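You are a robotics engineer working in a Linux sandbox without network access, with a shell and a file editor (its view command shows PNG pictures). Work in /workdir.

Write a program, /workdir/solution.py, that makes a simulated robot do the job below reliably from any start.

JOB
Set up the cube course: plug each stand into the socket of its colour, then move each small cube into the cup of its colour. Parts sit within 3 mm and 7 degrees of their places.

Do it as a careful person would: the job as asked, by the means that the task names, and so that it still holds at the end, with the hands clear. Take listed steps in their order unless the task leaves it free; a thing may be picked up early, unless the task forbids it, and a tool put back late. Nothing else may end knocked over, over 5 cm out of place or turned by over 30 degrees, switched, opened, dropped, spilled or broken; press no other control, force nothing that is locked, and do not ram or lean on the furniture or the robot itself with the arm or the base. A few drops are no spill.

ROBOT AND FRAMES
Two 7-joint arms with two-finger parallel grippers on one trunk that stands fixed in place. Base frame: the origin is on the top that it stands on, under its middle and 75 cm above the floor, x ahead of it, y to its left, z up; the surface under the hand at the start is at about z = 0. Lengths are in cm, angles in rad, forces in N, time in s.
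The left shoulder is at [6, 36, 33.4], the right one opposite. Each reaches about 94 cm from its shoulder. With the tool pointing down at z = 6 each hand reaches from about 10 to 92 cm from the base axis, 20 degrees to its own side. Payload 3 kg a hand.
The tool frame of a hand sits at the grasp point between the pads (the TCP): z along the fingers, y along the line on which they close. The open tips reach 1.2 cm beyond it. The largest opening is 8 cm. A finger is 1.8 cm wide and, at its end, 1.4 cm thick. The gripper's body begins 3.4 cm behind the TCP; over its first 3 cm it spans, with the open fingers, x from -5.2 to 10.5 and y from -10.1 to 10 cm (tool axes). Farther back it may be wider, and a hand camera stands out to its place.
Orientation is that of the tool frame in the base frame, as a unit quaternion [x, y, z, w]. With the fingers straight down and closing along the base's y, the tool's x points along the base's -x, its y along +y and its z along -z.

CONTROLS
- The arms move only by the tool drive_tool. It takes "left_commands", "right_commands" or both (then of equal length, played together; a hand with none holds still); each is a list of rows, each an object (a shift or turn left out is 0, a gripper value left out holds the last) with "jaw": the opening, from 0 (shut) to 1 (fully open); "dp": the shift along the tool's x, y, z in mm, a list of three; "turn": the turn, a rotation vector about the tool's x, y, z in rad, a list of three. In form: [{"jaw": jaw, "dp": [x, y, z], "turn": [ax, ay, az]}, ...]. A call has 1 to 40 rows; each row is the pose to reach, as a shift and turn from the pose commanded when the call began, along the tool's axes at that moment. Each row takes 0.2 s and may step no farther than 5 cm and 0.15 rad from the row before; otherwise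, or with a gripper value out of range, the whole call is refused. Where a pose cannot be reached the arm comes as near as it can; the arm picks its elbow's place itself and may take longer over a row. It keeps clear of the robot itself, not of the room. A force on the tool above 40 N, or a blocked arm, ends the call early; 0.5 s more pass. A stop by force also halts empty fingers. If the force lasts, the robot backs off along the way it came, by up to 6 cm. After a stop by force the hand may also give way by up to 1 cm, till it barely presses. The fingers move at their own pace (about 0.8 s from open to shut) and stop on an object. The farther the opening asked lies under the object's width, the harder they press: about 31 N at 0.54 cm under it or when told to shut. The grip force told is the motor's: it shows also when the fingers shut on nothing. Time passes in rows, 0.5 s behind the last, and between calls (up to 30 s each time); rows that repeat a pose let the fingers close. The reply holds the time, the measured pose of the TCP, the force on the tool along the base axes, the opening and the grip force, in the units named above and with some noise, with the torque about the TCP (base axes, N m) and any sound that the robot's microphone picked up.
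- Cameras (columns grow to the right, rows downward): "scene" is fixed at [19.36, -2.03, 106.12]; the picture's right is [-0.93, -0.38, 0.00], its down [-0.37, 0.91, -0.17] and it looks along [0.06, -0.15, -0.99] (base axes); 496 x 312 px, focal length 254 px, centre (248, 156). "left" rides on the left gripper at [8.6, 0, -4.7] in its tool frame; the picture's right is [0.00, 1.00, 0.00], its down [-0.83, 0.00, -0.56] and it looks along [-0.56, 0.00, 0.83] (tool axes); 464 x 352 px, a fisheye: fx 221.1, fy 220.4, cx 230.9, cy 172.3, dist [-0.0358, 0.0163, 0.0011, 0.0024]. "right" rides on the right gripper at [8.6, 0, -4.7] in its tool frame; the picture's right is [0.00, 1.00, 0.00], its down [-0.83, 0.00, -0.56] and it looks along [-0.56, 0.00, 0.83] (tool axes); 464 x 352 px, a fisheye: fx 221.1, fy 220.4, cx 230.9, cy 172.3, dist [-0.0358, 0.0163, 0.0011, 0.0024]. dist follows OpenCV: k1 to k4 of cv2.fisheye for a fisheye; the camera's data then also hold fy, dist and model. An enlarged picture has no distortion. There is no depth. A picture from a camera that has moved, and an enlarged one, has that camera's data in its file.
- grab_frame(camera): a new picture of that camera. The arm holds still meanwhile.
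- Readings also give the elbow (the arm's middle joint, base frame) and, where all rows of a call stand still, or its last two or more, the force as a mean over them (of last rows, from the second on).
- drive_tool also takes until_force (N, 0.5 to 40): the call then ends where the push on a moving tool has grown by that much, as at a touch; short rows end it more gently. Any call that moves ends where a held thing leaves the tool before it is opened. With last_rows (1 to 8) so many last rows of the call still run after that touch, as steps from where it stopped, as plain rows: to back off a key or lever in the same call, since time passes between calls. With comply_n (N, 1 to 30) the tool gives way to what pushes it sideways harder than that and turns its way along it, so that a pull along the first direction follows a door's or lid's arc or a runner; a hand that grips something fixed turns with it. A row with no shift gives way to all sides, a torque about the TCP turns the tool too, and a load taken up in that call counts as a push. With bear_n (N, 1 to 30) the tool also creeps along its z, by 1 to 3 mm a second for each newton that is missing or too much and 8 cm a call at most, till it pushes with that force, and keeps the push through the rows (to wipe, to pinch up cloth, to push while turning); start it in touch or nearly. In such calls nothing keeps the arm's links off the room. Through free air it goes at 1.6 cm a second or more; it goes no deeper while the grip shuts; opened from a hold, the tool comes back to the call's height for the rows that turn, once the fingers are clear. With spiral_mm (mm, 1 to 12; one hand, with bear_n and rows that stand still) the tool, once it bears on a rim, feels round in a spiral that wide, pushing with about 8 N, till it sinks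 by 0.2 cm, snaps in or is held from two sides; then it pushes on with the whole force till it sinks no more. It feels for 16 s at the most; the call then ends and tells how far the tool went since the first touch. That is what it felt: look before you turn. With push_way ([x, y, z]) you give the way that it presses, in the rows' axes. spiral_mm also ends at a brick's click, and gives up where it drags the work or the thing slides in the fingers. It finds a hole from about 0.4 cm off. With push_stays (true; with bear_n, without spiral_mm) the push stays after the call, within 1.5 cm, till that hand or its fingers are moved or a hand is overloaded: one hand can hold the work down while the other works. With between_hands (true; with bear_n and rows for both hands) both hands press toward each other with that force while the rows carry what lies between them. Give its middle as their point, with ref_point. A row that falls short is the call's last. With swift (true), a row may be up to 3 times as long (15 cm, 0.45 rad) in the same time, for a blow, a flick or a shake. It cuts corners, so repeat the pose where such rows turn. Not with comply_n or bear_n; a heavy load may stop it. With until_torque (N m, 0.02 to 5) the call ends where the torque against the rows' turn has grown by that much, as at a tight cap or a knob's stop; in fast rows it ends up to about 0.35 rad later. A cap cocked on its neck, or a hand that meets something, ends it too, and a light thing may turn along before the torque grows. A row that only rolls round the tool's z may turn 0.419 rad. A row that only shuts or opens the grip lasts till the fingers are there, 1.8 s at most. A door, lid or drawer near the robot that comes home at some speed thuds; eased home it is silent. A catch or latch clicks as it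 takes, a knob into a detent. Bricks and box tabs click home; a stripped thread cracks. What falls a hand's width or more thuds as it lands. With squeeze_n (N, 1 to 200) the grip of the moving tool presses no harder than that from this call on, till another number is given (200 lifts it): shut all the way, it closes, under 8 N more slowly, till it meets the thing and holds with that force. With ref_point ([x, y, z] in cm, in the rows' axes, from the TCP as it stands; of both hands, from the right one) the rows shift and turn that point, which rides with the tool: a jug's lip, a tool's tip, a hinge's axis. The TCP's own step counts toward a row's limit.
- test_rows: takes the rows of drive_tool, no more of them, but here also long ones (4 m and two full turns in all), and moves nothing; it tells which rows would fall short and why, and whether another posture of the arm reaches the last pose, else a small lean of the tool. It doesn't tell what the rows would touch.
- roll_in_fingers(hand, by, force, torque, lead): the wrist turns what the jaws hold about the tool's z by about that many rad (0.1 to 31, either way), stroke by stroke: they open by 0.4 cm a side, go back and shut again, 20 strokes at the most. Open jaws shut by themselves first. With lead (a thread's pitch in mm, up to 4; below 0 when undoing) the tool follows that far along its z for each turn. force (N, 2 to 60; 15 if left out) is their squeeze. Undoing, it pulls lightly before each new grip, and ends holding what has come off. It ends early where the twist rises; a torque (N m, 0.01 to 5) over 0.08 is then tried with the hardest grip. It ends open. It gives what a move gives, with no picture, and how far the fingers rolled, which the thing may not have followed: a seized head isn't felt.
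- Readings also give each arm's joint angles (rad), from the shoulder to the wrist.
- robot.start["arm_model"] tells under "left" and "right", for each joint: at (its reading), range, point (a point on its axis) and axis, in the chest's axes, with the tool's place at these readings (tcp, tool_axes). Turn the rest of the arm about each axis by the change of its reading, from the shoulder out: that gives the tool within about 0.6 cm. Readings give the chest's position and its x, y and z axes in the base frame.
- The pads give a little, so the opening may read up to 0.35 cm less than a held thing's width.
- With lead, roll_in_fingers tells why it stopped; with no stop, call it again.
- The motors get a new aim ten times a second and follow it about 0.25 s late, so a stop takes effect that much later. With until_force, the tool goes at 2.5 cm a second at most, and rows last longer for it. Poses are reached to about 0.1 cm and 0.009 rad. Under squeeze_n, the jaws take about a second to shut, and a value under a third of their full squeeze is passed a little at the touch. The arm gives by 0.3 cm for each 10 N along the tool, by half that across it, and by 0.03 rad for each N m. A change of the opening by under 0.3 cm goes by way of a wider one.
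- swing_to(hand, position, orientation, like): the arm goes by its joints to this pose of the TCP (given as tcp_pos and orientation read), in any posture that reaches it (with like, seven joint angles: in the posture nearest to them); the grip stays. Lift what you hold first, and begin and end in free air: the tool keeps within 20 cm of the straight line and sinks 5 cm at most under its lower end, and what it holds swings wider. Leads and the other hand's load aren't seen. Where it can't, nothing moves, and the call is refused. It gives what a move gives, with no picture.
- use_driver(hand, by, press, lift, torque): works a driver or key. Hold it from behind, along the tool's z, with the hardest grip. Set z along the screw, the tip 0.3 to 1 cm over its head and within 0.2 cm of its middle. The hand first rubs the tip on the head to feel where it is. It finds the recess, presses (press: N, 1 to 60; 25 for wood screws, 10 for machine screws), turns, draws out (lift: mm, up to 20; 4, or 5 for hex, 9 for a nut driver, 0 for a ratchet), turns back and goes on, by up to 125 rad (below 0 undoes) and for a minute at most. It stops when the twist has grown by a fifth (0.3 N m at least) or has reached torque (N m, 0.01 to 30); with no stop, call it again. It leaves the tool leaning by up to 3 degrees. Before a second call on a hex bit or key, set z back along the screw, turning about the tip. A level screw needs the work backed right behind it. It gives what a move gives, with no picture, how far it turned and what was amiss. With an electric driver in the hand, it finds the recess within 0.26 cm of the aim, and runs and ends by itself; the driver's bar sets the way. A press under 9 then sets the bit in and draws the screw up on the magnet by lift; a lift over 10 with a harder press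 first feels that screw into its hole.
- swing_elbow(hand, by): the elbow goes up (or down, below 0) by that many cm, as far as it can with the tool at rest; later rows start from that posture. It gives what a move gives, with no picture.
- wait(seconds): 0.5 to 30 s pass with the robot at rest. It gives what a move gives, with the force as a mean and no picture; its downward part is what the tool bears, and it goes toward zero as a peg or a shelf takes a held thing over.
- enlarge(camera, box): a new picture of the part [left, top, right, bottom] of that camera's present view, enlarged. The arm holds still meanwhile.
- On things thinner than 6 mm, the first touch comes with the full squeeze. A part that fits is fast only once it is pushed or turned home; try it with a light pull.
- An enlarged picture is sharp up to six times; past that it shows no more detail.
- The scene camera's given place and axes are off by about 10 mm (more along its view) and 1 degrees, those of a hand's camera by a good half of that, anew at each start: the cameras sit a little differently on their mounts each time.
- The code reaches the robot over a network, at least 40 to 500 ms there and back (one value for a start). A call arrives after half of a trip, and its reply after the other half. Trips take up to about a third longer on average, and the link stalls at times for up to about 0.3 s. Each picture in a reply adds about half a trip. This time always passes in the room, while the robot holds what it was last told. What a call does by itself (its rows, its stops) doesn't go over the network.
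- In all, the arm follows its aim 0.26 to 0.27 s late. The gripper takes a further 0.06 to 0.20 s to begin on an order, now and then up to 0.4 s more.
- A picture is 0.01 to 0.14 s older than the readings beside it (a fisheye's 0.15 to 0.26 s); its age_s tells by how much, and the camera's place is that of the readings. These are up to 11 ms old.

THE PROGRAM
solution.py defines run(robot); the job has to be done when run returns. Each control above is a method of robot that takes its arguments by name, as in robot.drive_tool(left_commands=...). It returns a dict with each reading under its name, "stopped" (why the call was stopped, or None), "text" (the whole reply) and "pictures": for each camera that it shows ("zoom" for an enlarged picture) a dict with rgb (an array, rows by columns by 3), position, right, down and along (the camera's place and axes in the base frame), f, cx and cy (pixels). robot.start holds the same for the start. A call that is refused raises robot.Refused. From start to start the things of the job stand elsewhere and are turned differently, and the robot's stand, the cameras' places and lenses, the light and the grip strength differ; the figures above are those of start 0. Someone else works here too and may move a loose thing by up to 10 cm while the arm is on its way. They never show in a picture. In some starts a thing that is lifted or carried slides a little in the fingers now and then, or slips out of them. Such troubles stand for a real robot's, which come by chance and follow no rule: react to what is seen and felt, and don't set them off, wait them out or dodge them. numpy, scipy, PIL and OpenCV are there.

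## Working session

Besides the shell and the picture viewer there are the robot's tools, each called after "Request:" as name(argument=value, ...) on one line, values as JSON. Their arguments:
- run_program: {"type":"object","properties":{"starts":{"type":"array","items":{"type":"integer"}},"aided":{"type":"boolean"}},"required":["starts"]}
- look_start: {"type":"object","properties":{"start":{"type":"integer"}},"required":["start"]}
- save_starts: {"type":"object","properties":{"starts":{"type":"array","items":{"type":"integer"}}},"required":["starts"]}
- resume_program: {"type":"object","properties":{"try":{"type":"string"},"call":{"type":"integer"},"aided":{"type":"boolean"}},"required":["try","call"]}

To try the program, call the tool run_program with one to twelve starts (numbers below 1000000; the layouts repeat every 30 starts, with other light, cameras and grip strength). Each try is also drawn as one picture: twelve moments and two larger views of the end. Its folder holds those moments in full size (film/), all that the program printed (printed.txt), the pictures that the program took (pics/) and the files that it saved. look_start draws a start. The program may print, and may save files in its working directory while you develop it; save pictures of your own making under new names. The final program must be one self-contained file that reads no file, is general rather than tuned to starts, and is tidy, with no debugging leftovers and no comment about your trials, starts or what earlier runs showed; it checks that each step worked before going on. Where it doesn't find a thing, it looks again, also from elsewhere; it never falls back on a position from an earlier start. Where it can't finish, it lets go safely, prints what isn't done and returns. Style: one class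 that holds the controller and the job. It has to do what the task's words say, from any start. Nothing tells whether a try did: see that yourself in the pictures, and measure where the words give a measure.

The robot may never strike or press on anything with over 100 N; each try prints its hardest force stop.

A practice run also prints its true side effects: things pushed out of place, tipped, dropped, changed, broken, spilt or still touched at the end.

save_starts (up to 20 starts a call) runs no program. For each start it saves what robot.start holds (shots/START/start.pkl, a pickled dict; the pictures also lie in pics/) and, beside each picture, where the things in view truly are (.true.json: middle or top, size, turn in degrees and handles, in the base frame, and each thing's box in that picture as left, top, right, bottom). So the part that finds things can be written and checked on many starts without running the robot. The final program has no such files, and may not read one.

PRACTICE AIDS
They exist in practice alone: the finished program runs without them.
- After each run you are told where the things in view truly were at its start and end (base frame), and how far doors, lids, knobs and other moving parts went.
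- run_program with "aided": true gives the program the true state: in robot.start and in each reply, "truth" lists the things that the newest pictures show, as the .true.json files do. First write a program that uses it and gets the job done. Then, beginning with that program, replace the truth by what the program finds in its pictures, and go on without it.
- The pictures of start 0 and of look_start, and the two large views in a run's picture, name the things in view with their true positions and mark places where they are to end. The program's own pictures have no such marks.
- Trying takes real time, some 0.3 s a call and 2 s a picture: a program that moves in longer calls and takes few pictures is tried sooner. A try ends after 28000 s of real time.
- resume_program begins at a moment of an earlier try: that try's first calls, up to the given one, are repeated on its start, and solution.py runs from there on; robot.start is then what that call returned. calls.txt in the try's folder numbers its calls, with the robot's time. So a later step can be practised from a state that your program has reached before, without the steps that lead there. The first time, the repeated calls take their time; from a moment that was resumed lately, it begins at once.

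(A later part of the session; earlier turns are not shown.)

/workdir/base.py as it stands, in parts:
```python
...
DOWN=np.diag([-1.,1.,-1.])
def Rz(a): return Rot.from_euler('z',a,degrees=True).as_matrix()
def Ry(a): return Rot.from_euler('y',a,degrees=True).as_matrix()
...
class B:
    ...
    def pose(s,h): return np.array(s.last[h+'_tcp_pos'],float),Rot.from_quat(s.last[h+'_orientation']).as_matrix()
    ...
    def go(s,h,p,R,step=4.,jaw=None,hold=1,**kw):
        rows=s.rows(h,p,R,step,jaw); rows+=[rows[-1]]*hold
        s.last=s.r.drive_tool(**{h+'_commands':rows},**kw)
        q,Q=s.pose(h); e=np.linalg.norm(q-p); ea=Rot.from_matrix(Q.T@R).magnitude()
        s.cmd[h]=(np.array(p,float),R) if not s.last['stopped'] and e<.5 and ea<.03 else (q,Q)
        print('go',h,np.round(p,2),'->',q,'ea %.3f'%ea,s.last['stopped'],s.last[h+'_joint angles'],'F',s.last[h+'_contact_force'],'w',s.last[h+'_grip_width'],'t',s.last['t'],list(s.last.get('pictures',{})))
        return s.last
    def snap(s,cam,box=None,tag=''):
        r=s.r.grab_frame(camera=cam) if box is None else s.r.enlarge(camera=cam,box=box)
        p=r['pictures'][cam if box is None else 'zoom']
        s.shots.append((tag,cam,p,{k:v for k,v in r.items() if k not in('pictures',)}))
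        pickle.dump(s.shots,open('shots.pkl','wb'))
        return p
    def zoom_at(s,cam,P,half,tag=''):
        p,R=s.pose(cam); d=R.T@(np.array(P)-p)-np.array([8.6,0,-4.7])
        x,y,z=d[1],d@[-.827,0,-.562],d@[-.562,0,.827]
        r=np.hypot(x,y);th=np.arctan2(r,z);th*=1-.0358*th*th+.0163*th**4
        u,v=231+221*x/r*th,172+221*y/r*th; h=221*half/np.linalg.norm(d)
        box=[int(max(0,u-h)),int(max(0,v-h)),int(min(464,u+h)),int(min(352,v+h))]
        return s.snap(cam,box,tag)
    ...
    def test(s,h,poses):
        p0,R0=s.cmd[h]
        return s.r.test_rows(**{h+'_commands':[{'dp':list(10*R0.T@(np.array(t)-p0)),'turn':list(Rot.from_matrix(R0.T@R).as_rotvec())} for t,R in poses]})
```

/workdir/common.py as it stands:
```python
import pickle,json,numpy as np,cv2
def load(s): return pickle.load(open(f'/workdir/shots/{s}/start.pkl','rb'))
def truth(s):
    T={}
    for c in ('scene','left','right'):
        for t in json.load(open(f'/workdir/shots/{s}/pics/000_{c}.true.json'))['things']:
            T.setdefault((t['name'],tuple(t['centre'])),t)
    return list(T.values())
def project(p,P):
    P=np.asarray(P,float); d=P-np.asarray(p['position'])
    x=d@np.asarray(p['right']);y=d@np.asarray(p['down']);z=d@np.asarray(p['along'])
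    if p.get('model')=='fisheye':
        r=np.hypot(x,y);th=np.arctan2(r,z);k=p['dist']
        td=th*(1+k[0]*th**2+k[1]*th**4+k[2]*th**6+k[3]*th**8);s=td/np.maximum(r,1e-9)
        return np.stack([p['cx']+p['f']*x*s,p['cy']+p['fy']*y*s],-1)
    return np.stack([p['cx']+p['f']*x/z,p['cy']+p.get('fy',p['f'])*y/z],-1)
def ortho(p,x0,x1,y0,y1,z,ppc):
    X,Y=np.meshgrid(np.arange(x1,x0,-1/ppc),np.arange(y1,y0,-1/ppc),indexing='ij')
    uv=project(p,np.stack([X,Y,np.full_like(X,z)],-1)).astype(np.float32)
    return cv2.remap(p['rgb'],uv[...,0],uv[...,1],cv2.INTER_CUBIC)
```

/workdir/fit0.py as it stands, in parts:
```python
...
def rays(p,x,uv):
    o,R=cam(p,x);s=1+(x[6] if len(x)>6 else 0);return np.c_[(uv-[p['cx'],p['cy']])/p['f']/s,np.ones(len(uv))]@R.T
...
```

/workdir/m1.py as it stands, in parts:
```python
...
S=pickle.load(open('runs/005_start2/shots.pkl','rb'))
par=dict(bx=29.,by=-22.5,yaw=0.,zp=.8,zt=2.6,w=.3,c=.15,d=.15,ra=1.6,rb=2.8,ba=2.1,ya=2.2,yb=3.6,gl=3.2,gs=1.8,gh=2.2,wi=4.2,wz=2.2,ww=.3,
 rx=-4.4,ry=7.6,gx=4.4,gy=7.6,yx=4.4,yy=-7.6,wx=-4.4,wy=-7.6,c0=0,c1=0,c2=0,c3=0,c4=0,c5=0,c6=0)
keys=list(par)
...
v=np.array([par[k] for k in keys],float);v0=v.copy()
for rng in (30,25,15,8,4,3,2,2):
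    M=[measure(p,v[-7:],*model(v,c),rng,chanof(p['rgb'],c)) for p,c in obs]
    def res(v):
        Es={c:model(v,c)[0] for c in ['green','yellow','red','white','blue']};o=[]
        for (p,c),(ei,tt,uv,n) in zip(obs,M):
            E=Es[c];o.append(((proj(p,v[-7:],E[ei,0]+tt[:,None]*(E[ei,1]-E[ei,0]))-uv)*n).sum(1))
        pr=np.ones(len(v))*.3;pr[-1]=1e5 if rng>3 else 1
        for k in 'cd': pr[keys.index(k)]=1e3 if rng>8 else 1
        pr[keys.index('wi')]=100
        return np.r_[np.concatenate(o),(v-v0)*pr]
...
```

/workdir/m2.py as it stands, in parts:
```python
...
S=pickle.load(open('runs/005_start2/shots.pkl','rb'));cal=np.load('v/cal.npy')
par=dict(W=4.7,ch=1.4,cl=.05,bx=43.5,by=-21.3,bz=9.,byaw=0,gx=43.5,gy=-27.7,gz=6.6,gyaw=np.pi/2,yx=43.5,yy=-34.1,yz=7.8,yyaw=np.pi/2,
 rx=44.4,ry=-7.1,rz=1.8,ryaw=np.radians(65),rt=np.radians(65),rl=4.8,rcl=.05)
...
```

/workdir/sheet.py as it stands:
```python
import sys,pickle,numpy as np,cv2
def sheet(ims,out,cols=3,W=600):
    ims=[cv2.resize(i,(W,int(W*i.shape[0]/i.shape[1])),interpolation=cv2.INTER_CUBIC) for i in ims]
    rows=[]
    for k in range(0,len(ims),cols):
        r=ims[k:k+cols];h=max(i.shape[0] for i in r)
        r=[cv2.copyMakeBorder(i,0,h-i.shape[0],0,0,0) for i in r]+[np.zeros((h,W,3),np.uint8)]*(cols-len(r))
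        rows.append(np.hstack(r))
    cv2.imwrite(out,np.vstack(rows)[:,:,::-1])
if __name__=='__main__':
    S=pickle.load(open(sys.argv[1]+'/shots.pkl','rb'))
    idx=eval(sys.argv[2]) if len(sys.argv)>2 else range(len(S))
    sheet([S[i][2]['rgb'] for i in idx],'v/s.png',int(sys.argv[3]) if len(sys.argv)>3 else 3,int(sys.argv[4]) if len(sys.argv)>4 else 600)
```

View /workdir/v/s.png

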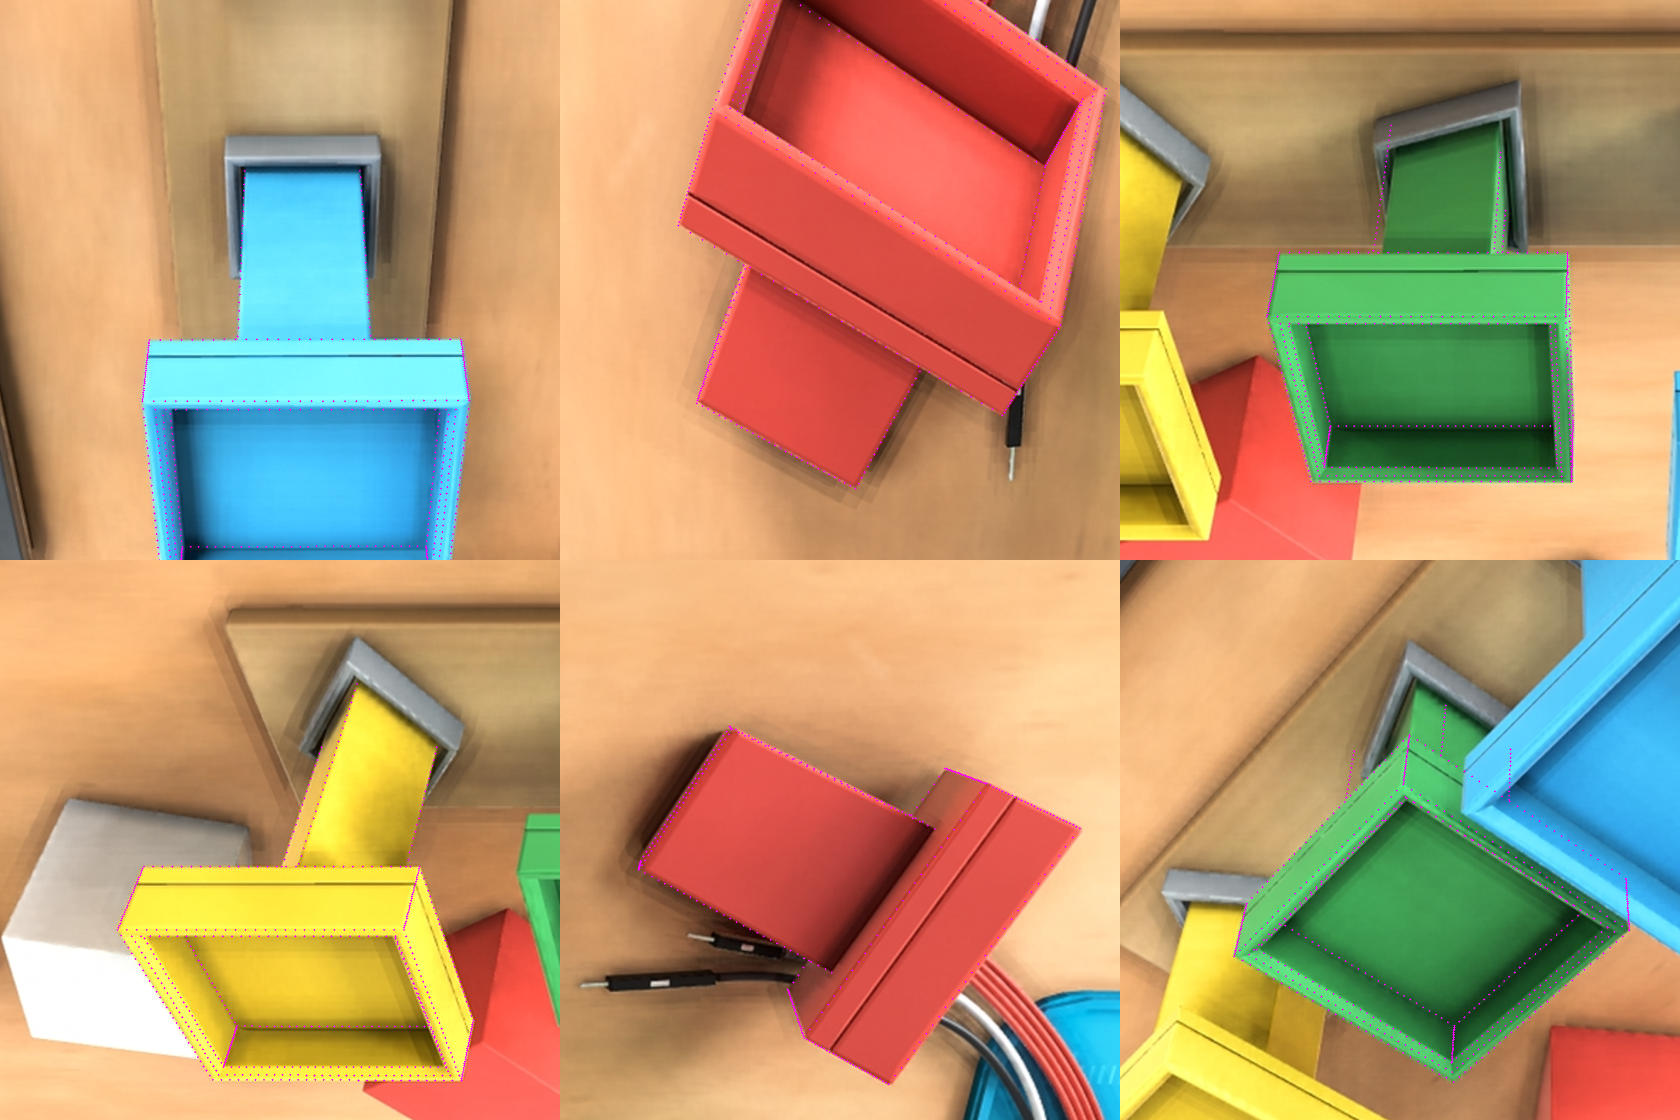

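```bash
cd /workdir; sed -e "s/pr\[keys.index('wi')\]=100/pr[keys.index('wi')]=100;pr[keys.index('ry')]=1e4;pr[keys.index('yy')]=1e4;pr[-1]=1e5/" -e 's/zp=.8/zp=1.3/;s/ra=1.6,rb=2.8,ba=2.1,ya=2.2,yb=3.6,gl=3.2,gs=1.8,gh=2.2,wi=4.2,wz=2.2,ww=.3/ra=1.68,rb=2.88,ba=2.28,ya=2.5,yb=3.74,gl=3.1,gs=1.66,gh=2.08,wi=4.2,wz=2.5,ww=.25/;s/c0=0,c1=0,c2=0,c3=0,c4=0,c5=0/c0=-.23,c1=-.37,c2=-.3,c3=.005,c4=-.005,c5=-.004/;s/for rng in (30,25,15,8/for rng in (10,8/' m1.py > m1b.py; python3 m1b.py | tail -2;  sed -e 's/gyaw=np.pi\/2/gyaw=-np.pi\/2/' m2.py > m2b.py; python3 m2b.py | tail -2
```

```text
2 0.33026576582251027 3231
{'bx': 29.0624, 'by': -22.4349, 'yaw': 0.0047, 'zp': 1.2351, 'zt': 2.5535, 'w': 0.3414, 'c': 0.15, 'd': 0.1374, 'ra': 1.6693, 'rb': 2.8695, 'ba': 2.2751, 'ya': 2.4755, 'yb': 3.7218, 'gl': 3.0998, 'gs': 1.6556, 'gh': 2.0723, 'wi': 4.2, 'wz': 2.3126, 'ww': 0.2613, 'rx': -4.3951, 'ry': 7.6, 'gx': 4.4059, 'gy': 7.5917, 'yx': 4.3937, 'yy': -7.6, 'wx': -4.4116, 'wy': -7.6199, 'c0': -0.2235, 'c1': -0.3826, 'c2': -0.3634, 'c3': 0.0054, 'c4': -0.0059, 'c5': -0.0025, 'c6': 0.0}
2 0.2668351836948395 1800
{'W': 4.719, 'ch': 1.338, 'cl': 0.003, 'bx': 43.552, 'by': -21.229, 'bz': 8.963, 'byaw': 0.003, 'gx': 43.578, 'gy': -27.626, 'gz': 6.573, 'gyaw': -1.567, 'yx': 43.617, 'yy': -34.017, 'yz': 7.779, 'yyaw': 1.576, 'rx': 44.392, 'ry': -7.102, 'rz': 1.825, 'ryaw': 1.138, 'rt': 1.05, 'rl': 4.706, 'rcl': 0.006}
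```

View /workdir/v/s.png

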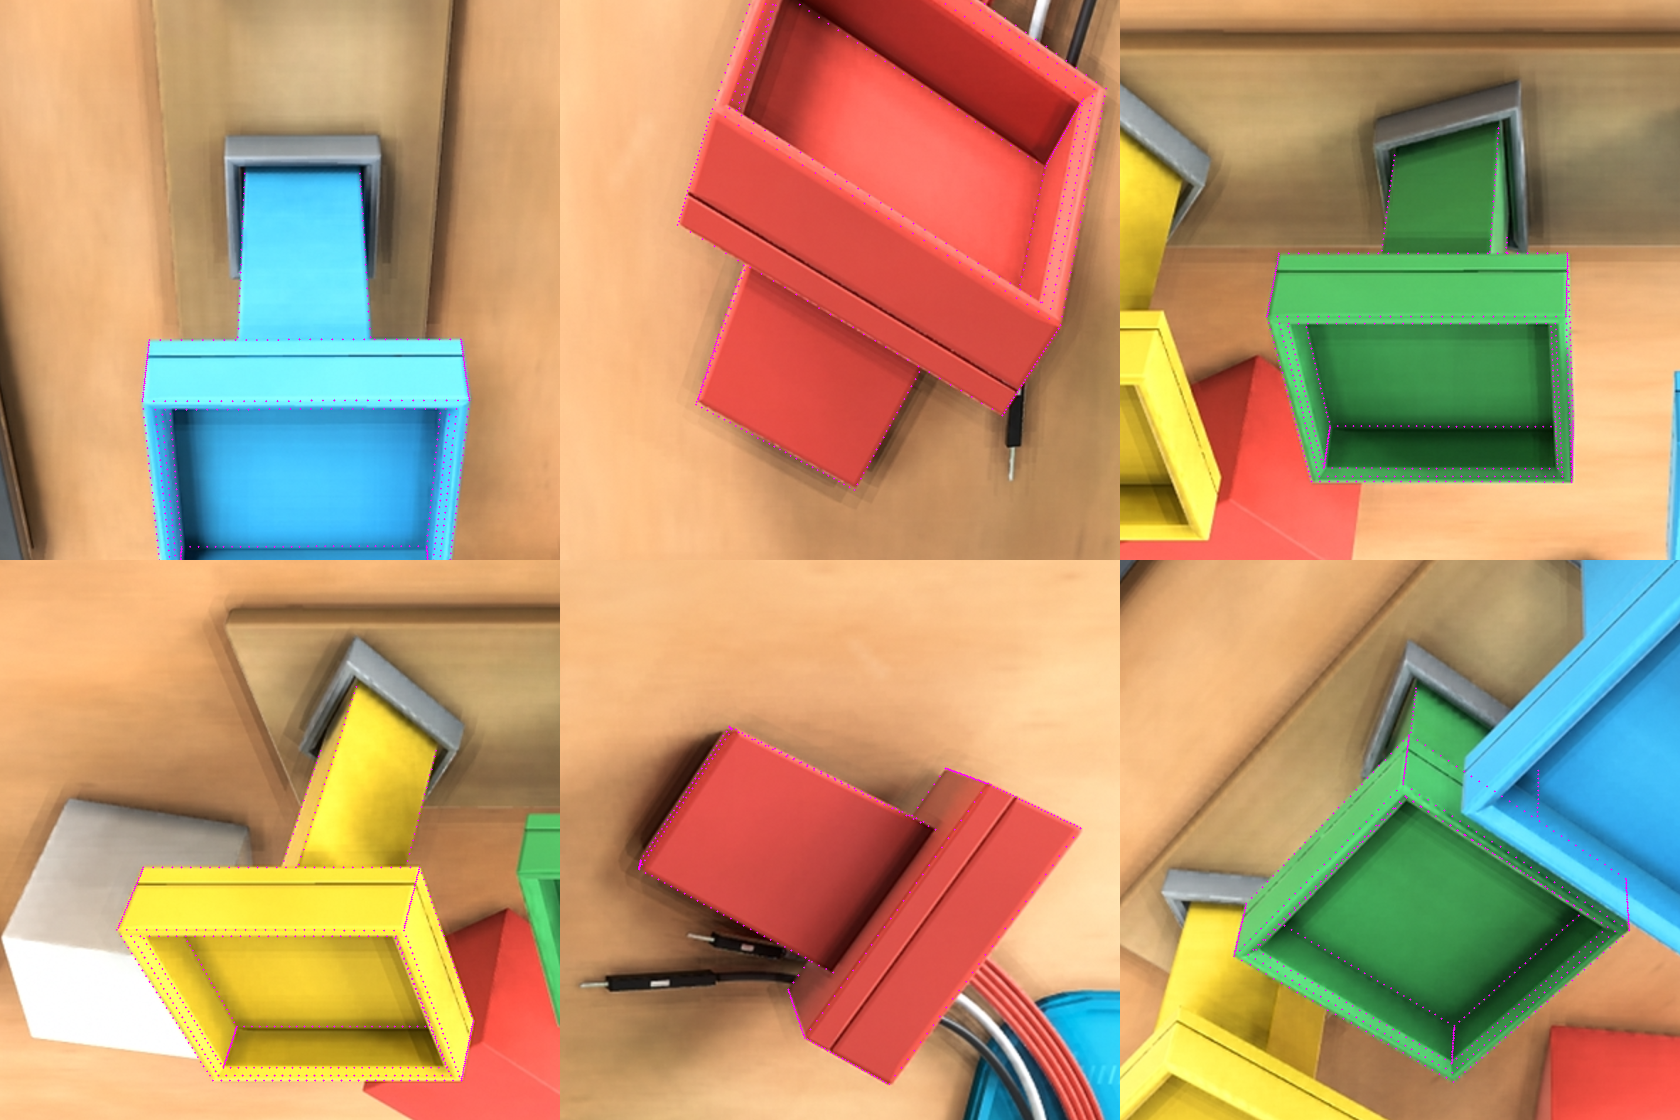

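```bash
cd /workdir; cat > e3.py <<'E'
def run(robot):
    print([(t['name'],t['centre'],t.get('size'),t.get('yaw')) for t in robot.start['truth']] if isinstance(robot.start['truth'],list) else robot.start['truth'].keys())
    b=B(robot)
    b.go('right',[40,-80,30],Rz(-45)@DOWN)
    b.go('left',[35,-15,22],DOWN)
    r=robot.grab_frame(camera='left'); print([t for t in (r['truth'] if isinstance(r['truth'],list) else r['truth']['things']) if 'plate' in t['name'] or 'holder' in t['name']])
    b.snap('scene')
    for t in ([19.6,-30.1,5.2],[28.4,-30.1,7.8],[19.6,-14.9,5.4]):
     for lean in (0,-20,20):
      o=[]
      for y in (0,-90,-179,90):
        R=Rz(y)@Ry(lean)@DOWN
        r=b.test('left',[([35,-15,22],Rz(y/2)@DOWN),([35,-15,22],R),([t[0],t[1],t[2]+9],R),(t,R)])
        o.append(r['text'].split('row ')[-1][:56].replace('the arm would meet ','').split(' and')[0] if 'short' in r['text'] else 'ok')
      print(t,lean,o)
    for i in range(8):
        d=np.array([.03*(i+1),-.05*(i%2),.02*i])
        b.go('left',np.array([35,-15,22])+d,DOWN,hold=i%3)
    b.last=robot.wait(seconds=1);print(b.pose('left')[0])
    b.go('left',[45,-5,25],DOWN)
    b.go('right',[45,-50,25],Rz(45)@DOWN)
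    b.go('right',[45,-32,26],Rz(90)@Ry(-40)@DOWN)
    b.snap('right');b.zoom_at('right',[45,-5,30],14)
    b.go('left',[45,-2,25],Rz(-90)@DOWN)
    b.zoom_at('right',[45,-2,30],14)
    b.go('right',[45,-50,30],Rz(0)@DOWN)
    b.go('left',[40,-2,25],Rz(-150)@Ry(-20)@DOWN)
    b.snap('left')
E
cat base.py e3.py > solution.py
```

```text
(no output)
```

Request:
run_program(starts=[8], aided=true)

```text
start 8: the program ran to its end; ended at 33 s after 59 calls; force stops 0; side effects: none; picture: runs/006_start8/film.png
truly, at the start (base frame, cm): small cube middle [51.8, -18.1, 2.0], turned 137.0 degrees; cube stand middle [36.2, -13.5, 3.0], turned 0.0 degrees; small cube middle [51.0, -44.1, 2.0], turned -63.0 degrees; cube stand middle [36.2, -19.9, 4.8], turned -90.0 degrees; small blue cube middle [33.9, -2.6, 2.3], turned -173.0 degrees; cube stand middle [36.2, -26.3, 3.6], turned 180.0 degrees; small cube middle [50.3, -52.6, 2.0], turned -2.0 degrees; cube stand middle [36.1, -32.7, 4.2], turned 0.0 degrees; small cube middle [43.7, -36.5, 2.0], turned 7.0 degrees; cube tray middle [27.0, -45.0, 1.0], turned -86.0 degrees; four-way jumper socket middle [55.7, -0.5, 0.3], turned -10.0 degrees; white jumper wire middle [47.1, -2.1, 0.3]; black jumper wire middle [47.3, -2.0, 0.3]; spare ribbon cable middle [46.5, -1.2, 0.3]; jumper pin middle [42.3, -8.9, 0.1], turned -86.0 degrees; link wire middle [70.2, -14.9, 1.7]
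truly, at the end (base frame, cm): small cube middle [51.8, -18.1, 2.0], turned 137.0 degrees; cube stand middle [36.2, -13.5, 3.0], turned 0.0 degrees; small cube middle [51.0, -44.1, 2.0], turned -63.0 degrees; cube stand middle [36.2, -19.9, 4.8], turned -90.0 degrees; small blue cube middle [33.9, -2.6, 2.3], turned -173.0 degrees; cube stand middle [36.2, -26.3, 3.6], turned 180.0 degrees; small cube middle [50.3, -52.6, 2.0], turned -2.0 degrees; cube stand middle [36.1, -32.7, 4.2], turned 0.0 degrees; small cube middle [43.7, -36.5, 2.0], turned 7.0 degrees; four-way jumper plug middle [39.5, -7.0, 0.1], turned -121.0 degrees; spare ribbon cable middle [46.5, -1.2, 0.3]; white jumper wire middle [47.1, -2.1, 0.3]; black jumper wire middle [47.3, -2.0, 0.3]; jumper pin middle [42.3, -8.9, 0.1], turned -86.0 degrees; jumper socket middle [55.6, -2.3, 0.4], turned -34.0 degrees; four-way jumper socket middle [55.7, -0.5, 0.3], turned -10.0 degrees
ther arm; short by 2.1 cm', '3: the other arm; short by 3.1 cm', '3: the other arm; short by 5.8 cm']
[19.6, -14.9, 5.4] 0 ['ok', 'ok', 'ok', "3: the robot's body; short by 12.0 cm"]
[19.6, -14.9, 5.4] -20 ['ok', 'ok', 'ok', "2: the robot's body; short by 0.0 cm "]
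[19.6, -14.9, 5.4] 20 ['ok', '3: the other arm; short by 0.5 cm', 'ok', 'ok']
go left [ 35.03 -15.    22.  ] -> [ 34.93 -15.08  22.02] ea 0.000 None [0.23, 0.372, 0.871, 2.039, -0.367, 0.89, 1.304] F [0.1, 0.7, -0.3] w 8.02 t 7.9 []
go left [ 35.06 -15.05  22.02] -> [ 35.03 -15.11  22.02] ea 0.000 None [0.232, 0.375, 0.869, 2.035, -0.368, 0.892, 1.304] F [0.0, 0.2, -0.5] w 8.02 t 8.8 []
go left [ 35.09 -15.    22.04] -> [ 35.07 -15.03  22.01] ea 0.000 None [0.23, 0.374, 0.869, 2.039, -0.367, 0.89, 1.3] F [0.6, -1.3, -0.2] w 8.02 t 10.0 []
go left [ 35.12 -15.05  22.06] -> [ 35.07 -15.03  22.  ] ea 0.000 None [0.23, 0.374, 0.869, 2.039, -0.367, 0.89, 1.3] F [0.1, -1.0, -0.5] w 8.02 t 10.8 []
go left [ 35.15 -15.    22.08] -> [ 35.12 -15.07  22.01] ea 0.000 None [0.23, 0.375, 0.867, 2.035, -0.368, 0.892, 1.3] F [1.0, 0.3, 0.3] w 8.02 t 11.8 []
go left [ 35.18 -15.05  22.1 ] -> [ 35.14 -15.06  22.11] ea 0.000 None [0.23, 0.374, 0.869, 2.035, -0.367, 0.894, 1.3] F [0.2, -0.4, 0.2] w 8.02 t 13.0 []
go left [ 35.21 -15.    22.12] -> [ 35.14 -15.06  22.11] ea 0.000 None [0.23, 0.374, 0.869, 2.035, -0.367, 0.894, 1.3] F [0.1, 0.3, -0.6] w 8.02 t 13.8 []
go left [ 35.24 -15.05  22.14] -> [ 35.23 -15.09  22.11] ea 0.000 None [0.23, 0.375, 0.867, 2.032, -0.367, 0.894, 1.299] F [-0.6, -0.7, -0.1] w 8.02 t 14.7 []
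[ 35.23 -15.08  22.11]
go left [45 -5 25] -> [44.98 -5.05 25.  ] ea 0.002 None [-0.023, 0.222, 0.862, 2.101, -0.213, 0.904, 0.96] F [-0.5, 1.0, 0.7] w 8.02 t 17.9 []
go right [ 45 -50  25] -> [ 45.01 -50.02  24.89] ea 0.002 None [-0.243, -0.283, -0.103, 2.613, -0.042, 0.813, -1.098] F [1.3, -0.1, -0.5] w 8.01 t 21.2 []
go right [ 45 -32  26] -> [ 44.98 -32.    26.02] ea 0.006 None [0.157, -0.305, -0.312, 2.637, 0.716, 1.03, -2.157] F [-0.5, -0.3, 0.8] w 8.01 t 23.6 []
go left [45 -2 25] -> [45.04 -2.01 25.  ] ea 0.003 None [-0.351, 0.209, 1.148, 2.18, -0.243, 0.887, -0.627] F [0.7, 0.1, 0.4] w 8.02 t 27.2 []
go right [ 45 -50  30] -> [ 45.03 -49.99  30.03] ea 0.003 None [-0.421, -0.367, 0.073, 2.545, 0.03, 0.962, -0.367] F [0.0, -0.5, -0.2] w 8.01 t 30.7 []
go left [40 -2 25] -> [39.99 -2.   25.01] ea 0.003 None [-0.698, 0.463, 1.504, 2.239, -0.15, 0.958, -1.71] F [-0.4, 0.0, 0.3] w 8.02 t 33.3 []
```

```bash
cd /workdir; cut -c1-420 runs/006_start8/printed.txt | sed -n 2,10p; python3 sheet.py runs/006_start8 '[0,2,3,4]' 2 700
```

```text
go right [ 40 -80  30] -> [ 40.01 -80.03  29.98] ea 0.002 None [-0.609, 0.059, -0.307, 2.084, 0.023, 0.998, -0.145] F [-0.6, -0.4, -0.6] w 8.01 t 2.8 []
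go left [ 35 -15  22] -> [ 34.88 -15.09  22.02] ea 0.002 None [0.232, 0.372, 0.871, 2.039, -0.367, 0.89, 1.306] F [-0.6, 0.0, 0.0] w 8.02 t 4.8 []
[{'name': 'stand holder', 'centre': [36.2, -23.1, 0.7], 'size': [24.4, 5.4, 1.4], 'yaw': -90.0, 'tilt': 0, 'foot_top_z': [0.0, 1.4]}, {'name': 'course plate', 'centre': [24.0, -22.5, 1.3], 'size': [22.0, 15.0, 2.6], 'yaw': -90.0, 'tilt': 0, 'foot_top_z': [0.0, 2.6]}]
[19.6, -30.1, 5.2] 0 ['3: the other arm; short by 4.4 cm', '3: the other arm; short by 4.2 cm', '3: the other arm; short by 4.3 cm', "3: the robot's body; short by 19.1 cm"]
[19.6, -30.1, 5.2] -20 ['3: the other arm; short by 11.3 cm an', '3: the other arm; short by 1.1 cm', 'ok', "2: the robot's body; short by 0.0 cm "]
[19.6, -30.1, 5.2] 20 ["4: the robot's body; short by 2.2 cm ", '3: the other arm; short by 8.0 cm', '3: the other arm; short by 11.5 cm an', '3: the other arm; short by 11.5 cm an']
[28.4, -30.1, 7.8] 0 ['ok', 'ok', 'ok', "3: the robot's body; short by 13.0 cm"]
[28.4, -30.1, 7.8] -20 ['3: the other arm; short by 3.2 cm', 'ok', 'ok', "2: the robot's body; short by 0.0 cm "]
[28.4, -30.1, 7.8] 20 ['ok', '3: the other arm; short by 2.1 cm', '3: the other arm; short by 3.1 cm', '3: the other arm; short by 5.8 cm']
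```

View /workdir/v/s.png

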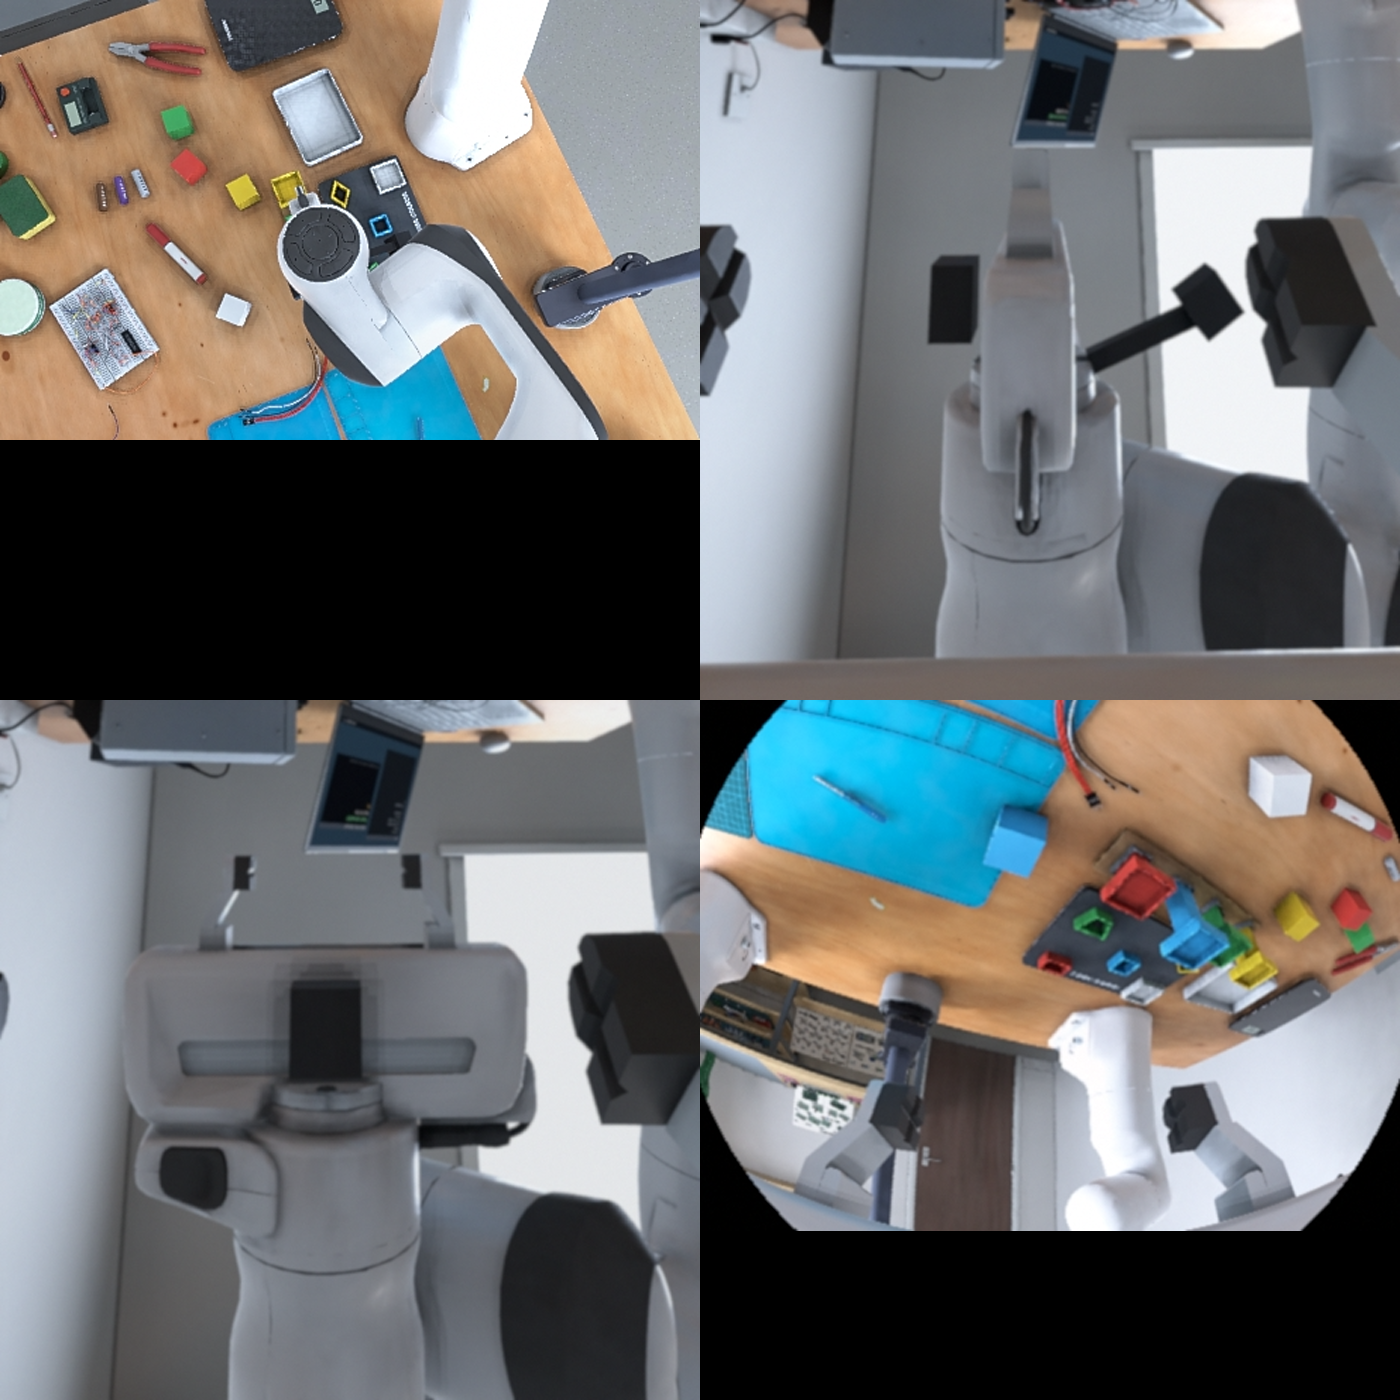

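```bash
cd /workdir
python3 - <<'E'
import sys; sys.path.insert(0,'/workdir')
from common import *
from fit0 import rays
S=pickle.load(open('/workdir/runs/006_start8/shots.pkl','rb'))
def bp(p,uv,y):
    uv=np.array(uv,float)*464/700;d=rays(p,np.zeros(6),uv[None])[0];return (p['position']+d*(y-p['position'][1])/d[1]).round(2)
p=S[2][2]
for n,uv,y in [('tipL',(310,150),-10),('tipR',(348,150),-10),('body low L',(290,258),-15),('body low R',(366,258),-15),('body top L',(282,468),-15),('body topR',(374,468),-15),('box low out',(231,258),-6.7),('box top out',(229,342),-6.7),('box in',(276,342),-6.7),('cam low',(505,264),-6.3),('cam out',(543,312),-6.3),('cam top',(512,338),-6.3),('cam in',(472,288),-6.3),('stalk root',(388,358),-5.5),('wristL',(243,400),-6),('wristR',(420,400),-6)]:
    print(n,bp(p,uv,y)-[45,-5,25])
p=S[3][2]
for n,uv,y in [('tip out',(233,156),-2.9),('tip in',(252,156),-2.9),('pad end',(233,190),-2.9),('fing out',(203,225),-3),('fing base',(199,248),-3),('tipR out',(421,156),-2.9),('bodyL',(125,280),-3),('bodyR',(526,280),-3),('body low',(320,250),-3.8),('boxL',(291,283),-7.2),('boxR',(360,283),-7.2),('boxtop',(360,378),-7.2),('grip bump',(135,470),-6)]:
    print(n,bp(p,uv,y)-[45,-2,25])
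# pole foot
for s,uv in [(1,(1492-893,162)),(3,(1193-893,1055-562)),(5,(1437-893,1220-1124)),(4,(455,1245-1124))]:
    p=load(s)['pictures']['scene'];d=rays(p,np.zeros(6),np.array([uv])/1.8)[0];print(s,(p['position']+d*(3-p['position'][2])/d[2]).round(1))
E
cat > e4.py <<'E'
def fk(m,q):
    R=np.eye(3);t=np.zeros(3)
    for a,p,d in zip(m['axis'],m['point'],np.array(q)-m['at']):
        r=Rot.from_rotvec(np.array(a)/np.linalg.norm(a)*d).as_matrix();t=t+R@(p-r@p);R=R@r
    return R@m['tcp']+t+[0,0,33.4],R@np.array(m['tool_axes']).T
def run(robot):
    b=B(robot);m=robot.start['arm_model']['right']
    b.go('right',[40,-75,35],Rz(-45)@DOWN)
    b.go('left',[35,-15,22],Rz(-90)@DOWN)
    for t in ([9,0,12],[12,0,30],[6,-3,20]):
        print(t,b.test('left',[([20,0,t[2]],Rz(-170)@DOWN),(t,Rz(-170)@DOWN)])['text'][:110])
    for q in ([0.4,-0.5,-1.4,2.0,-0.5,1.1,-0.8],[0.4,-0.1,-1.5,2.0,-0.1,1.1,-0.8],[-0.2,-0.5,-0.8,2.1,-0.4,1.4,-0.8],[-1.2,0.2,0,1.9,0,1.05,-0.8],[-1.7,0.3,0.6,1.9,0,1.05,-0.8]):
        p,R=fk(m,q)
        try: b.last=robot.swing_to(hand='right',position=list(p),orientation=list(Rot.from_matrix(R).as_quat()),like=q)
        except robot.Refused as e: print('refused',e);continue
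        print(q,p.round(1),R[:,2].round(2),b.last['right_joint angles'],b.last['t'])
        t=[19.6,-30.1,5]
        for lean in (0,-15):
          o=[]
          for y in (0,-90,-179):
            R=Rz(y)@Ry(lean)@DOWN
            r=b.test('left',[([35,-15,22],R),([t[0],t[1],t[2]+6],R),(t,R)])
            o.append(r['text'].split('row ')[-1][:56].replace('the arm would meet ','').split(' and')[0] if 'short' in r['text'] else 'ok')
          print('  ',lean,o)
    b.snap('scene')
    R=Rz(-90)@DOWN
    b.go('left',[36.25,-19.85,14],R,jaw=.8,hold=2);b.snap('left',[110,130,350,352])
    b.go('left',[36.25,-19.85,8.7],R,until_force=5)
    b.go('left',[36.25,-19.85,8.7],R,jaw=0,hold=0);print(b.last['text'].split('right_tcp')[0])
    b.go('left',[36.25,-19.85,15],R,hold=2);b.snap('left',[110,130,350,352])
    b.go('left',[24.05,-22.45,14],R,hold=2);b.snap('left',[110,100,350,340])
    b.go('left',[24.15,-22.45,11.2],R,hold=2)
    b.go('left',[24.15,-22.45,9.0],R,until_force=8);print(b.last['text'])
    b.snap('left',[110,100,350,340])
    b.go('left',*b.cmd['left'],jaw=.8,hold=0)
    b.go('left',[24.05,-22.45,15],R,hold=2);b.snap('left',[110,100,350,340])
E
cat base.py e4.py > solution.py
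```

```text
tipL [ 2.11 -5.   -0.57]
tipR [ 0.27 -5.   -0.57]
body low L [  2.47 -10.     3.42]
body low R [ -0.49 -10.     3.41]
body top L [  2.55 -10.    10.34]
body topR [ -0.75 -10.    10.33]
box low out [ 6.25 -1.7   4.76]
box top out [ 6.14 -1.7   8.57]
box in [ 3.82 -1.7   8.56]
cam low [-7.79 -1.3   5.06]
cam out [-9.56 -1.3   7.28]
cam top [-7.92 -1.3   8.45]
cam in [-6.04 -1.3   6.19]
stalk root [-1.76 -0.5   9.59]
wristL [ 5.43 -1.   11.3 ]
wristR [-3.28 -1.   11.26]
tip out [ 6.22 -0.9  -0.53]
tip in [ 5.22 -0.9  -0.53]
pad end [ 6.14 -0.9   1.16]
fing out [ 7.57 -1.    2.84]
fing base [ 7.71 -1.    3.93]
tipR out [-3.61 -0.9  -0.55]
bodyL [11.32 -1.    5.42]
bodyR [-8.69 -1.    5.36]
body low [ 1.57 -1.8   3.91]
boxL [ 2.69 -5.2   4.84]
boxR [-0.37 -5.2   4.83]
boxtop [-0.36 -5.2   8.58]
grip bump [ 9.34 -4.   12.46]
1 [ 1.1 -1.2  3. ]
3 [-0.3  0.1  3. ]
5 [ 0.2 -0.9  3. ]
4 [1.3 0.  3. ]
```

Request:
run_program(starts=[8])

```text
start 8: the program ran to its end; ended at 33 s after 55 calls; force stops 0; side effects: none; picture: runs/007_start8/film.png
truly, at the start (base frame, cm): small cube middle [51.8, -18.1, 2.0], turned 137.0 degrees; cube stand middle [36.2, -13.5, 3.0], turned 0.0 degrees; small cube middle [51.0, -44.1, 2.0], turned -63.0 degrees; cube stand middle [36.2, -19.9, 4.8], turned -90.0 degrees; small blue cube middle [33.9, -2.6, 2.3], turned -173.0 degrees; cube stand middle [36.2, -26.3, 3.6], turned 180.0 degrees; small cube middle [50.3, -52.6, 2.0], turned -2.0 degrees; cube stand middle [36.1, -32.7, 4.2], turned 0.0 degrees; small cube middle [43.7, -36.5, 2.0], turned 7.0 degrees; cube tray middle [27.0, -45.0, 1.0], turned -86.0 degrees; four-way jumper socket middle [55.7, -0.5, 0.3], turned -10.0 degrees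; white jumper wire middle [47.1, -2.1, 0.3]; black jumper wire middle [47.3, -2.0, 0.3]; spare ribbon cable middle [46.5, -1.2, 0.3]; jumper pin middle [42.3, -8.9, 0.1], turned -86.0 degrees; link wire middle [70.2, -14.9, 1.7]
truly, at the end (base frame, cm): small cube middle [51.8, -18.1, 2.0], turned 137.0 degrees; cube stand middle [36.2, -13.5, 3.0], turned 0.0 degrees; small cube middle [51.0, -44.1, 2.0], turned -63.0 degrees; cube stand middle [24.0, -22.5, 5.4], turned -90.0 degrees; small blue cube middle [33.9, -2.6, 2.3], turned -173.0 degrees; cube stand middle [36.2, -26.3, 3.6], turned 180.0 degrees; small cube middle [50.3, -52.6, 2.0], turned -2.0 degrees; cube stand middle [36.1, -32.7, 4.2], turned 0.0 degrees; small cube middle [43.7, -36.5, 2.0], turned 7.0 degrees; course plate middle [24.0, -22.5, 1.3], turned -90.0 degrees; stand holder middle [36.2, -23.1, 0.7], turned -90.0 degrees; four-way jumper plug middle [39.5, -7.0, 0.1], turned -121.0 degrees; cube tray middle [27.0, -45.0, 1.0], turned -86.0 degrees; jumper pin middle [42.3, -8.9, 0.1], turned -86.0 degrees; parts scale tare button middle [18.9, -72.0, 1.9], slid to -0.0 (shut 0.0, open 0.2); white jumper wire middle [47.1, -2.1, 0.3]
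truly, parts that move: parts scale tare button slides from 0 (shut) to 2 (open) mm: -0 at the start, -0 to -0 on the way, -0 at the end
 -> [ 36.26 -19.77   8.61] ea 0.004 None [0.314, 0.845, 0.838, 1.833, -0.827, 0.853, 0.0] F [-0.5, 1.0, 0.8] w 4.71 t 24.4 []
t: 24.4
left_tcp_pos: [36.26, -19.77, 8.61]
left_orientation: [0.706, 0.708, -0.001, 0.001]
left_contact_force: [-0.5, 1.0, 0.8]
left_mean force: [-0.09, 0.13, -0.08]
left_moment: [0.0, 0.01, -0.03]
left_grip_width: 4.71
left_grasp_force: 26.2
left_joint angles: [0.314, 0.845, 0.838, 1.833, -0.827, 0.853, 0.0]
left_elbow: [30.15, 21.83, 50.03]

go left [ 36.25 -19.85  15.  ] -> [ 36.25 -19.85  14.93] ea 0.004 None [0.26, 0.74, 0.922, 1.843, -0.73, 0.935, -0.051] F [0.2, -0.5, 0.0] w 4.71 t 25.8 []
go left [ 24.05 -22.45  14.  ] -> [ 24.11 -22.38  13.96] ea 0.004 None [0.398, 0.712, 0.948, 1.943, -0.754, 0.887, 0.175] F [0.2, 0.8, 0.1] w 4.71 t 27.6 []
go left [ 24.15 -22.45  11.2 ] -> [ 24.25 -22.45  11.19] ea 0.004 None [0.436, 0.756, 0.895, 1.934, -0.794, 0.848, 0.194] F [0.4, 0.1, -0.2] w 4.71 t 28.9 []
go left [ 24.15 -22.45   9.  ] -> [ 24.15 -22.53  10.42] ea 0.004 stopped in row 1 (left hand): the force on the tool changed by as much as was asked; the commanded pose now lies on the row's line, as far along as the tool got [0.45, 0.768, 0.88, 1.929, -0.803, 0.84, 0.199] F [0.1, 0.1, 0.9] w 4.71 t 30.2 []
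t: 30.2
left_tcp_pos: [24.15, -22.53, 10.42]
left_orientation: [0.706, 0.708, -0.001, 0.001]
left_contact_force: [0.1, 0.1, 0.9]
left_moment: [0.04, 0.04, 0.0]
left_grip_width: 4.71
left_grasp_force: 25.8
left_joint angles: [0.45, 0.768, 0.88, 1.929, -0.803, 0.84, 0.199]
left_elbow: [26.26, 19.2, 52.36]
right_tcp_pos: [33.1, -89.58, 26.78]
right_orientation: [0.159, 0.983, 0.071, 0.051]
right_contact_force: [0.5, -0.2, 0.4]
right_moment: [-0.02, 0.0, 0.01]
right_grip_width: 8.01
right_grasp_force: 0.0
right_joint angles: [-1.655, 0.29, 0.55, 1.902, 0.019, 1.047, -0.808]
right_elbow: [9.1, -52.27, 61.78]
left joints allow a turn about the tool's z of: [4.014, -2.793]
chest position: [0.0, 0.01, 33.4]
chest axes: [[1.0, 0.0, 0.0], [0.0, 1.0, 0.0], [0.0, 0.0, 1.0]]
stopped in row 1 (left hand): the force on the tool changed by as much as was asked; the commanded pose now lies on the row's line, as far along as the tool got
go left [ 24.15 -22.53  10.42] -> [ 24.24 -22.47  10.39] ea 0.000 None [0.449, 0.768, 0.88, 1.93, -0.803, 0.84, 0.197] F [0.2, 0.0, -0.2] w 6.38 t 31.5 []
go left [ 24.05 -22.45  15.  ] -> [ 24.05 -22.46  14.99] ea 0.003 None [0.4, 0.688, 0.951, 1.941, -0.723, 0.897, 0.157] F [-0.6, -0.3, 0.8] w 6.38 t 32.9 []
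```

```bash
cd /workdir; cut -c1-200 runs/007_start8/printed.txt | sed -n 3,21p; python3 sheet.py runs/007_start8 'range(6)' 3 480
```

```text
[9, 0, 12] every row is in reach
[12, 0, 30] every row is in reach
[6, -3, 20] every row is in reach
[0.4, -0.5, -1.4, 2.0, -0.5, 1.1, -0.8] [ 28.7 -88.7  38.6] [ 0.13 -0.12 -0.98] [0.4, -0.497, -1.401, 2.0, -0.499, 1.098, -0.806] 8.8
   0 ['2: the other arm; short by 1.6 cm', "2: the robot's body; short by 2.1 cm ", "3: the robot's body; short by 5.7 cm "]
   -15 ["2: the robot's body; short by 4.1 cm ", "2: the robot's body; short by 2.3 cm ", 'ok']
[0.4, -0.1, -1.5, 2.0, -0.1, 1.1, -0.8] [ 30.  -86.9  36.5] [ 0.03 -0.04 -1.  ] [0.41, -0.112, -1.504, 1.998, -0.115, 1.101, -0.789] 10.6
   0 ['2: the other arm; short by 1.6 cm', "2: the robot's body; short by 2.1 cm ", "3: the robot's body; short by 5.7 cm "]
   -15 ["2: the robot's body; short by 4.1 cm ", "2: the robot's body; short by 2.3 cm ", 'ok']
[-0.2, -0.5, -0.8, 2.1, -0.4, 1.4, -0.8] [ 22.9 -79.3  45. ] [-0.02 -0.04 -1.  ] [-0.22, -0.492, -0.787, 2.103, -0.389, 1.391, -0.812] 12.9
   0 ['2: the other arm; short by 3.4 cm', '2: the other arm; short by 2.1 cm', '2: the other arm; short by 0.9 cm']
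   -15 ['2: the other arm; short by 7.4 cm', "2: the robot's body; short by 2.3 cm ", 'ok']
[-1.2, 0.2, 0, 1.9, 0, 1.05, -0.8] [ 27.9 -92.2  29.7] [-0.    0.01 -1.  ] [-1.173, 0.201, -0.028, 1.901, 0.005, 1.051, -0.803] 15.6
   0 ['2: the other arm; short by 5.6 cm', '2: the other arm; short by 5.4 cm', '2: the other arm; short by 5.6 cm']
   -15 ['2: the other arm; short by 10.0 cm an', "2: the robot's body; short by 2.3 cm ", 'ok']
[-1.7, 0.3, 0.6, 1.9, 0, 1.05, -0.8] [ 33.1 -89.6  26.8] [ 0.12  0.12 -0.98] [-1.655, 0.29, 0.552, 1.902, 0.017, 1.047, -0.808] 17.6
   0 ['2: the other arm; short by 3.0 cm', '2: the other arm; short by 2.9 cm', '2: the other arm; short by 3.0 cm']
   -15 ['2: the other arm; short by 6.5 cm', "2: the robot's body; short by 2.3 cm ", 'ok']
go left [ 36.25 -19.85  14.  ] -> [ 36.2  -19.83  13.89] ea 0.004 None [0.271, 0.754, 0.906, 1.847, -0.744, 0.92, -0.044] F [0.1, 0.1, 0.1] w 6.41 t 19.7 []
```

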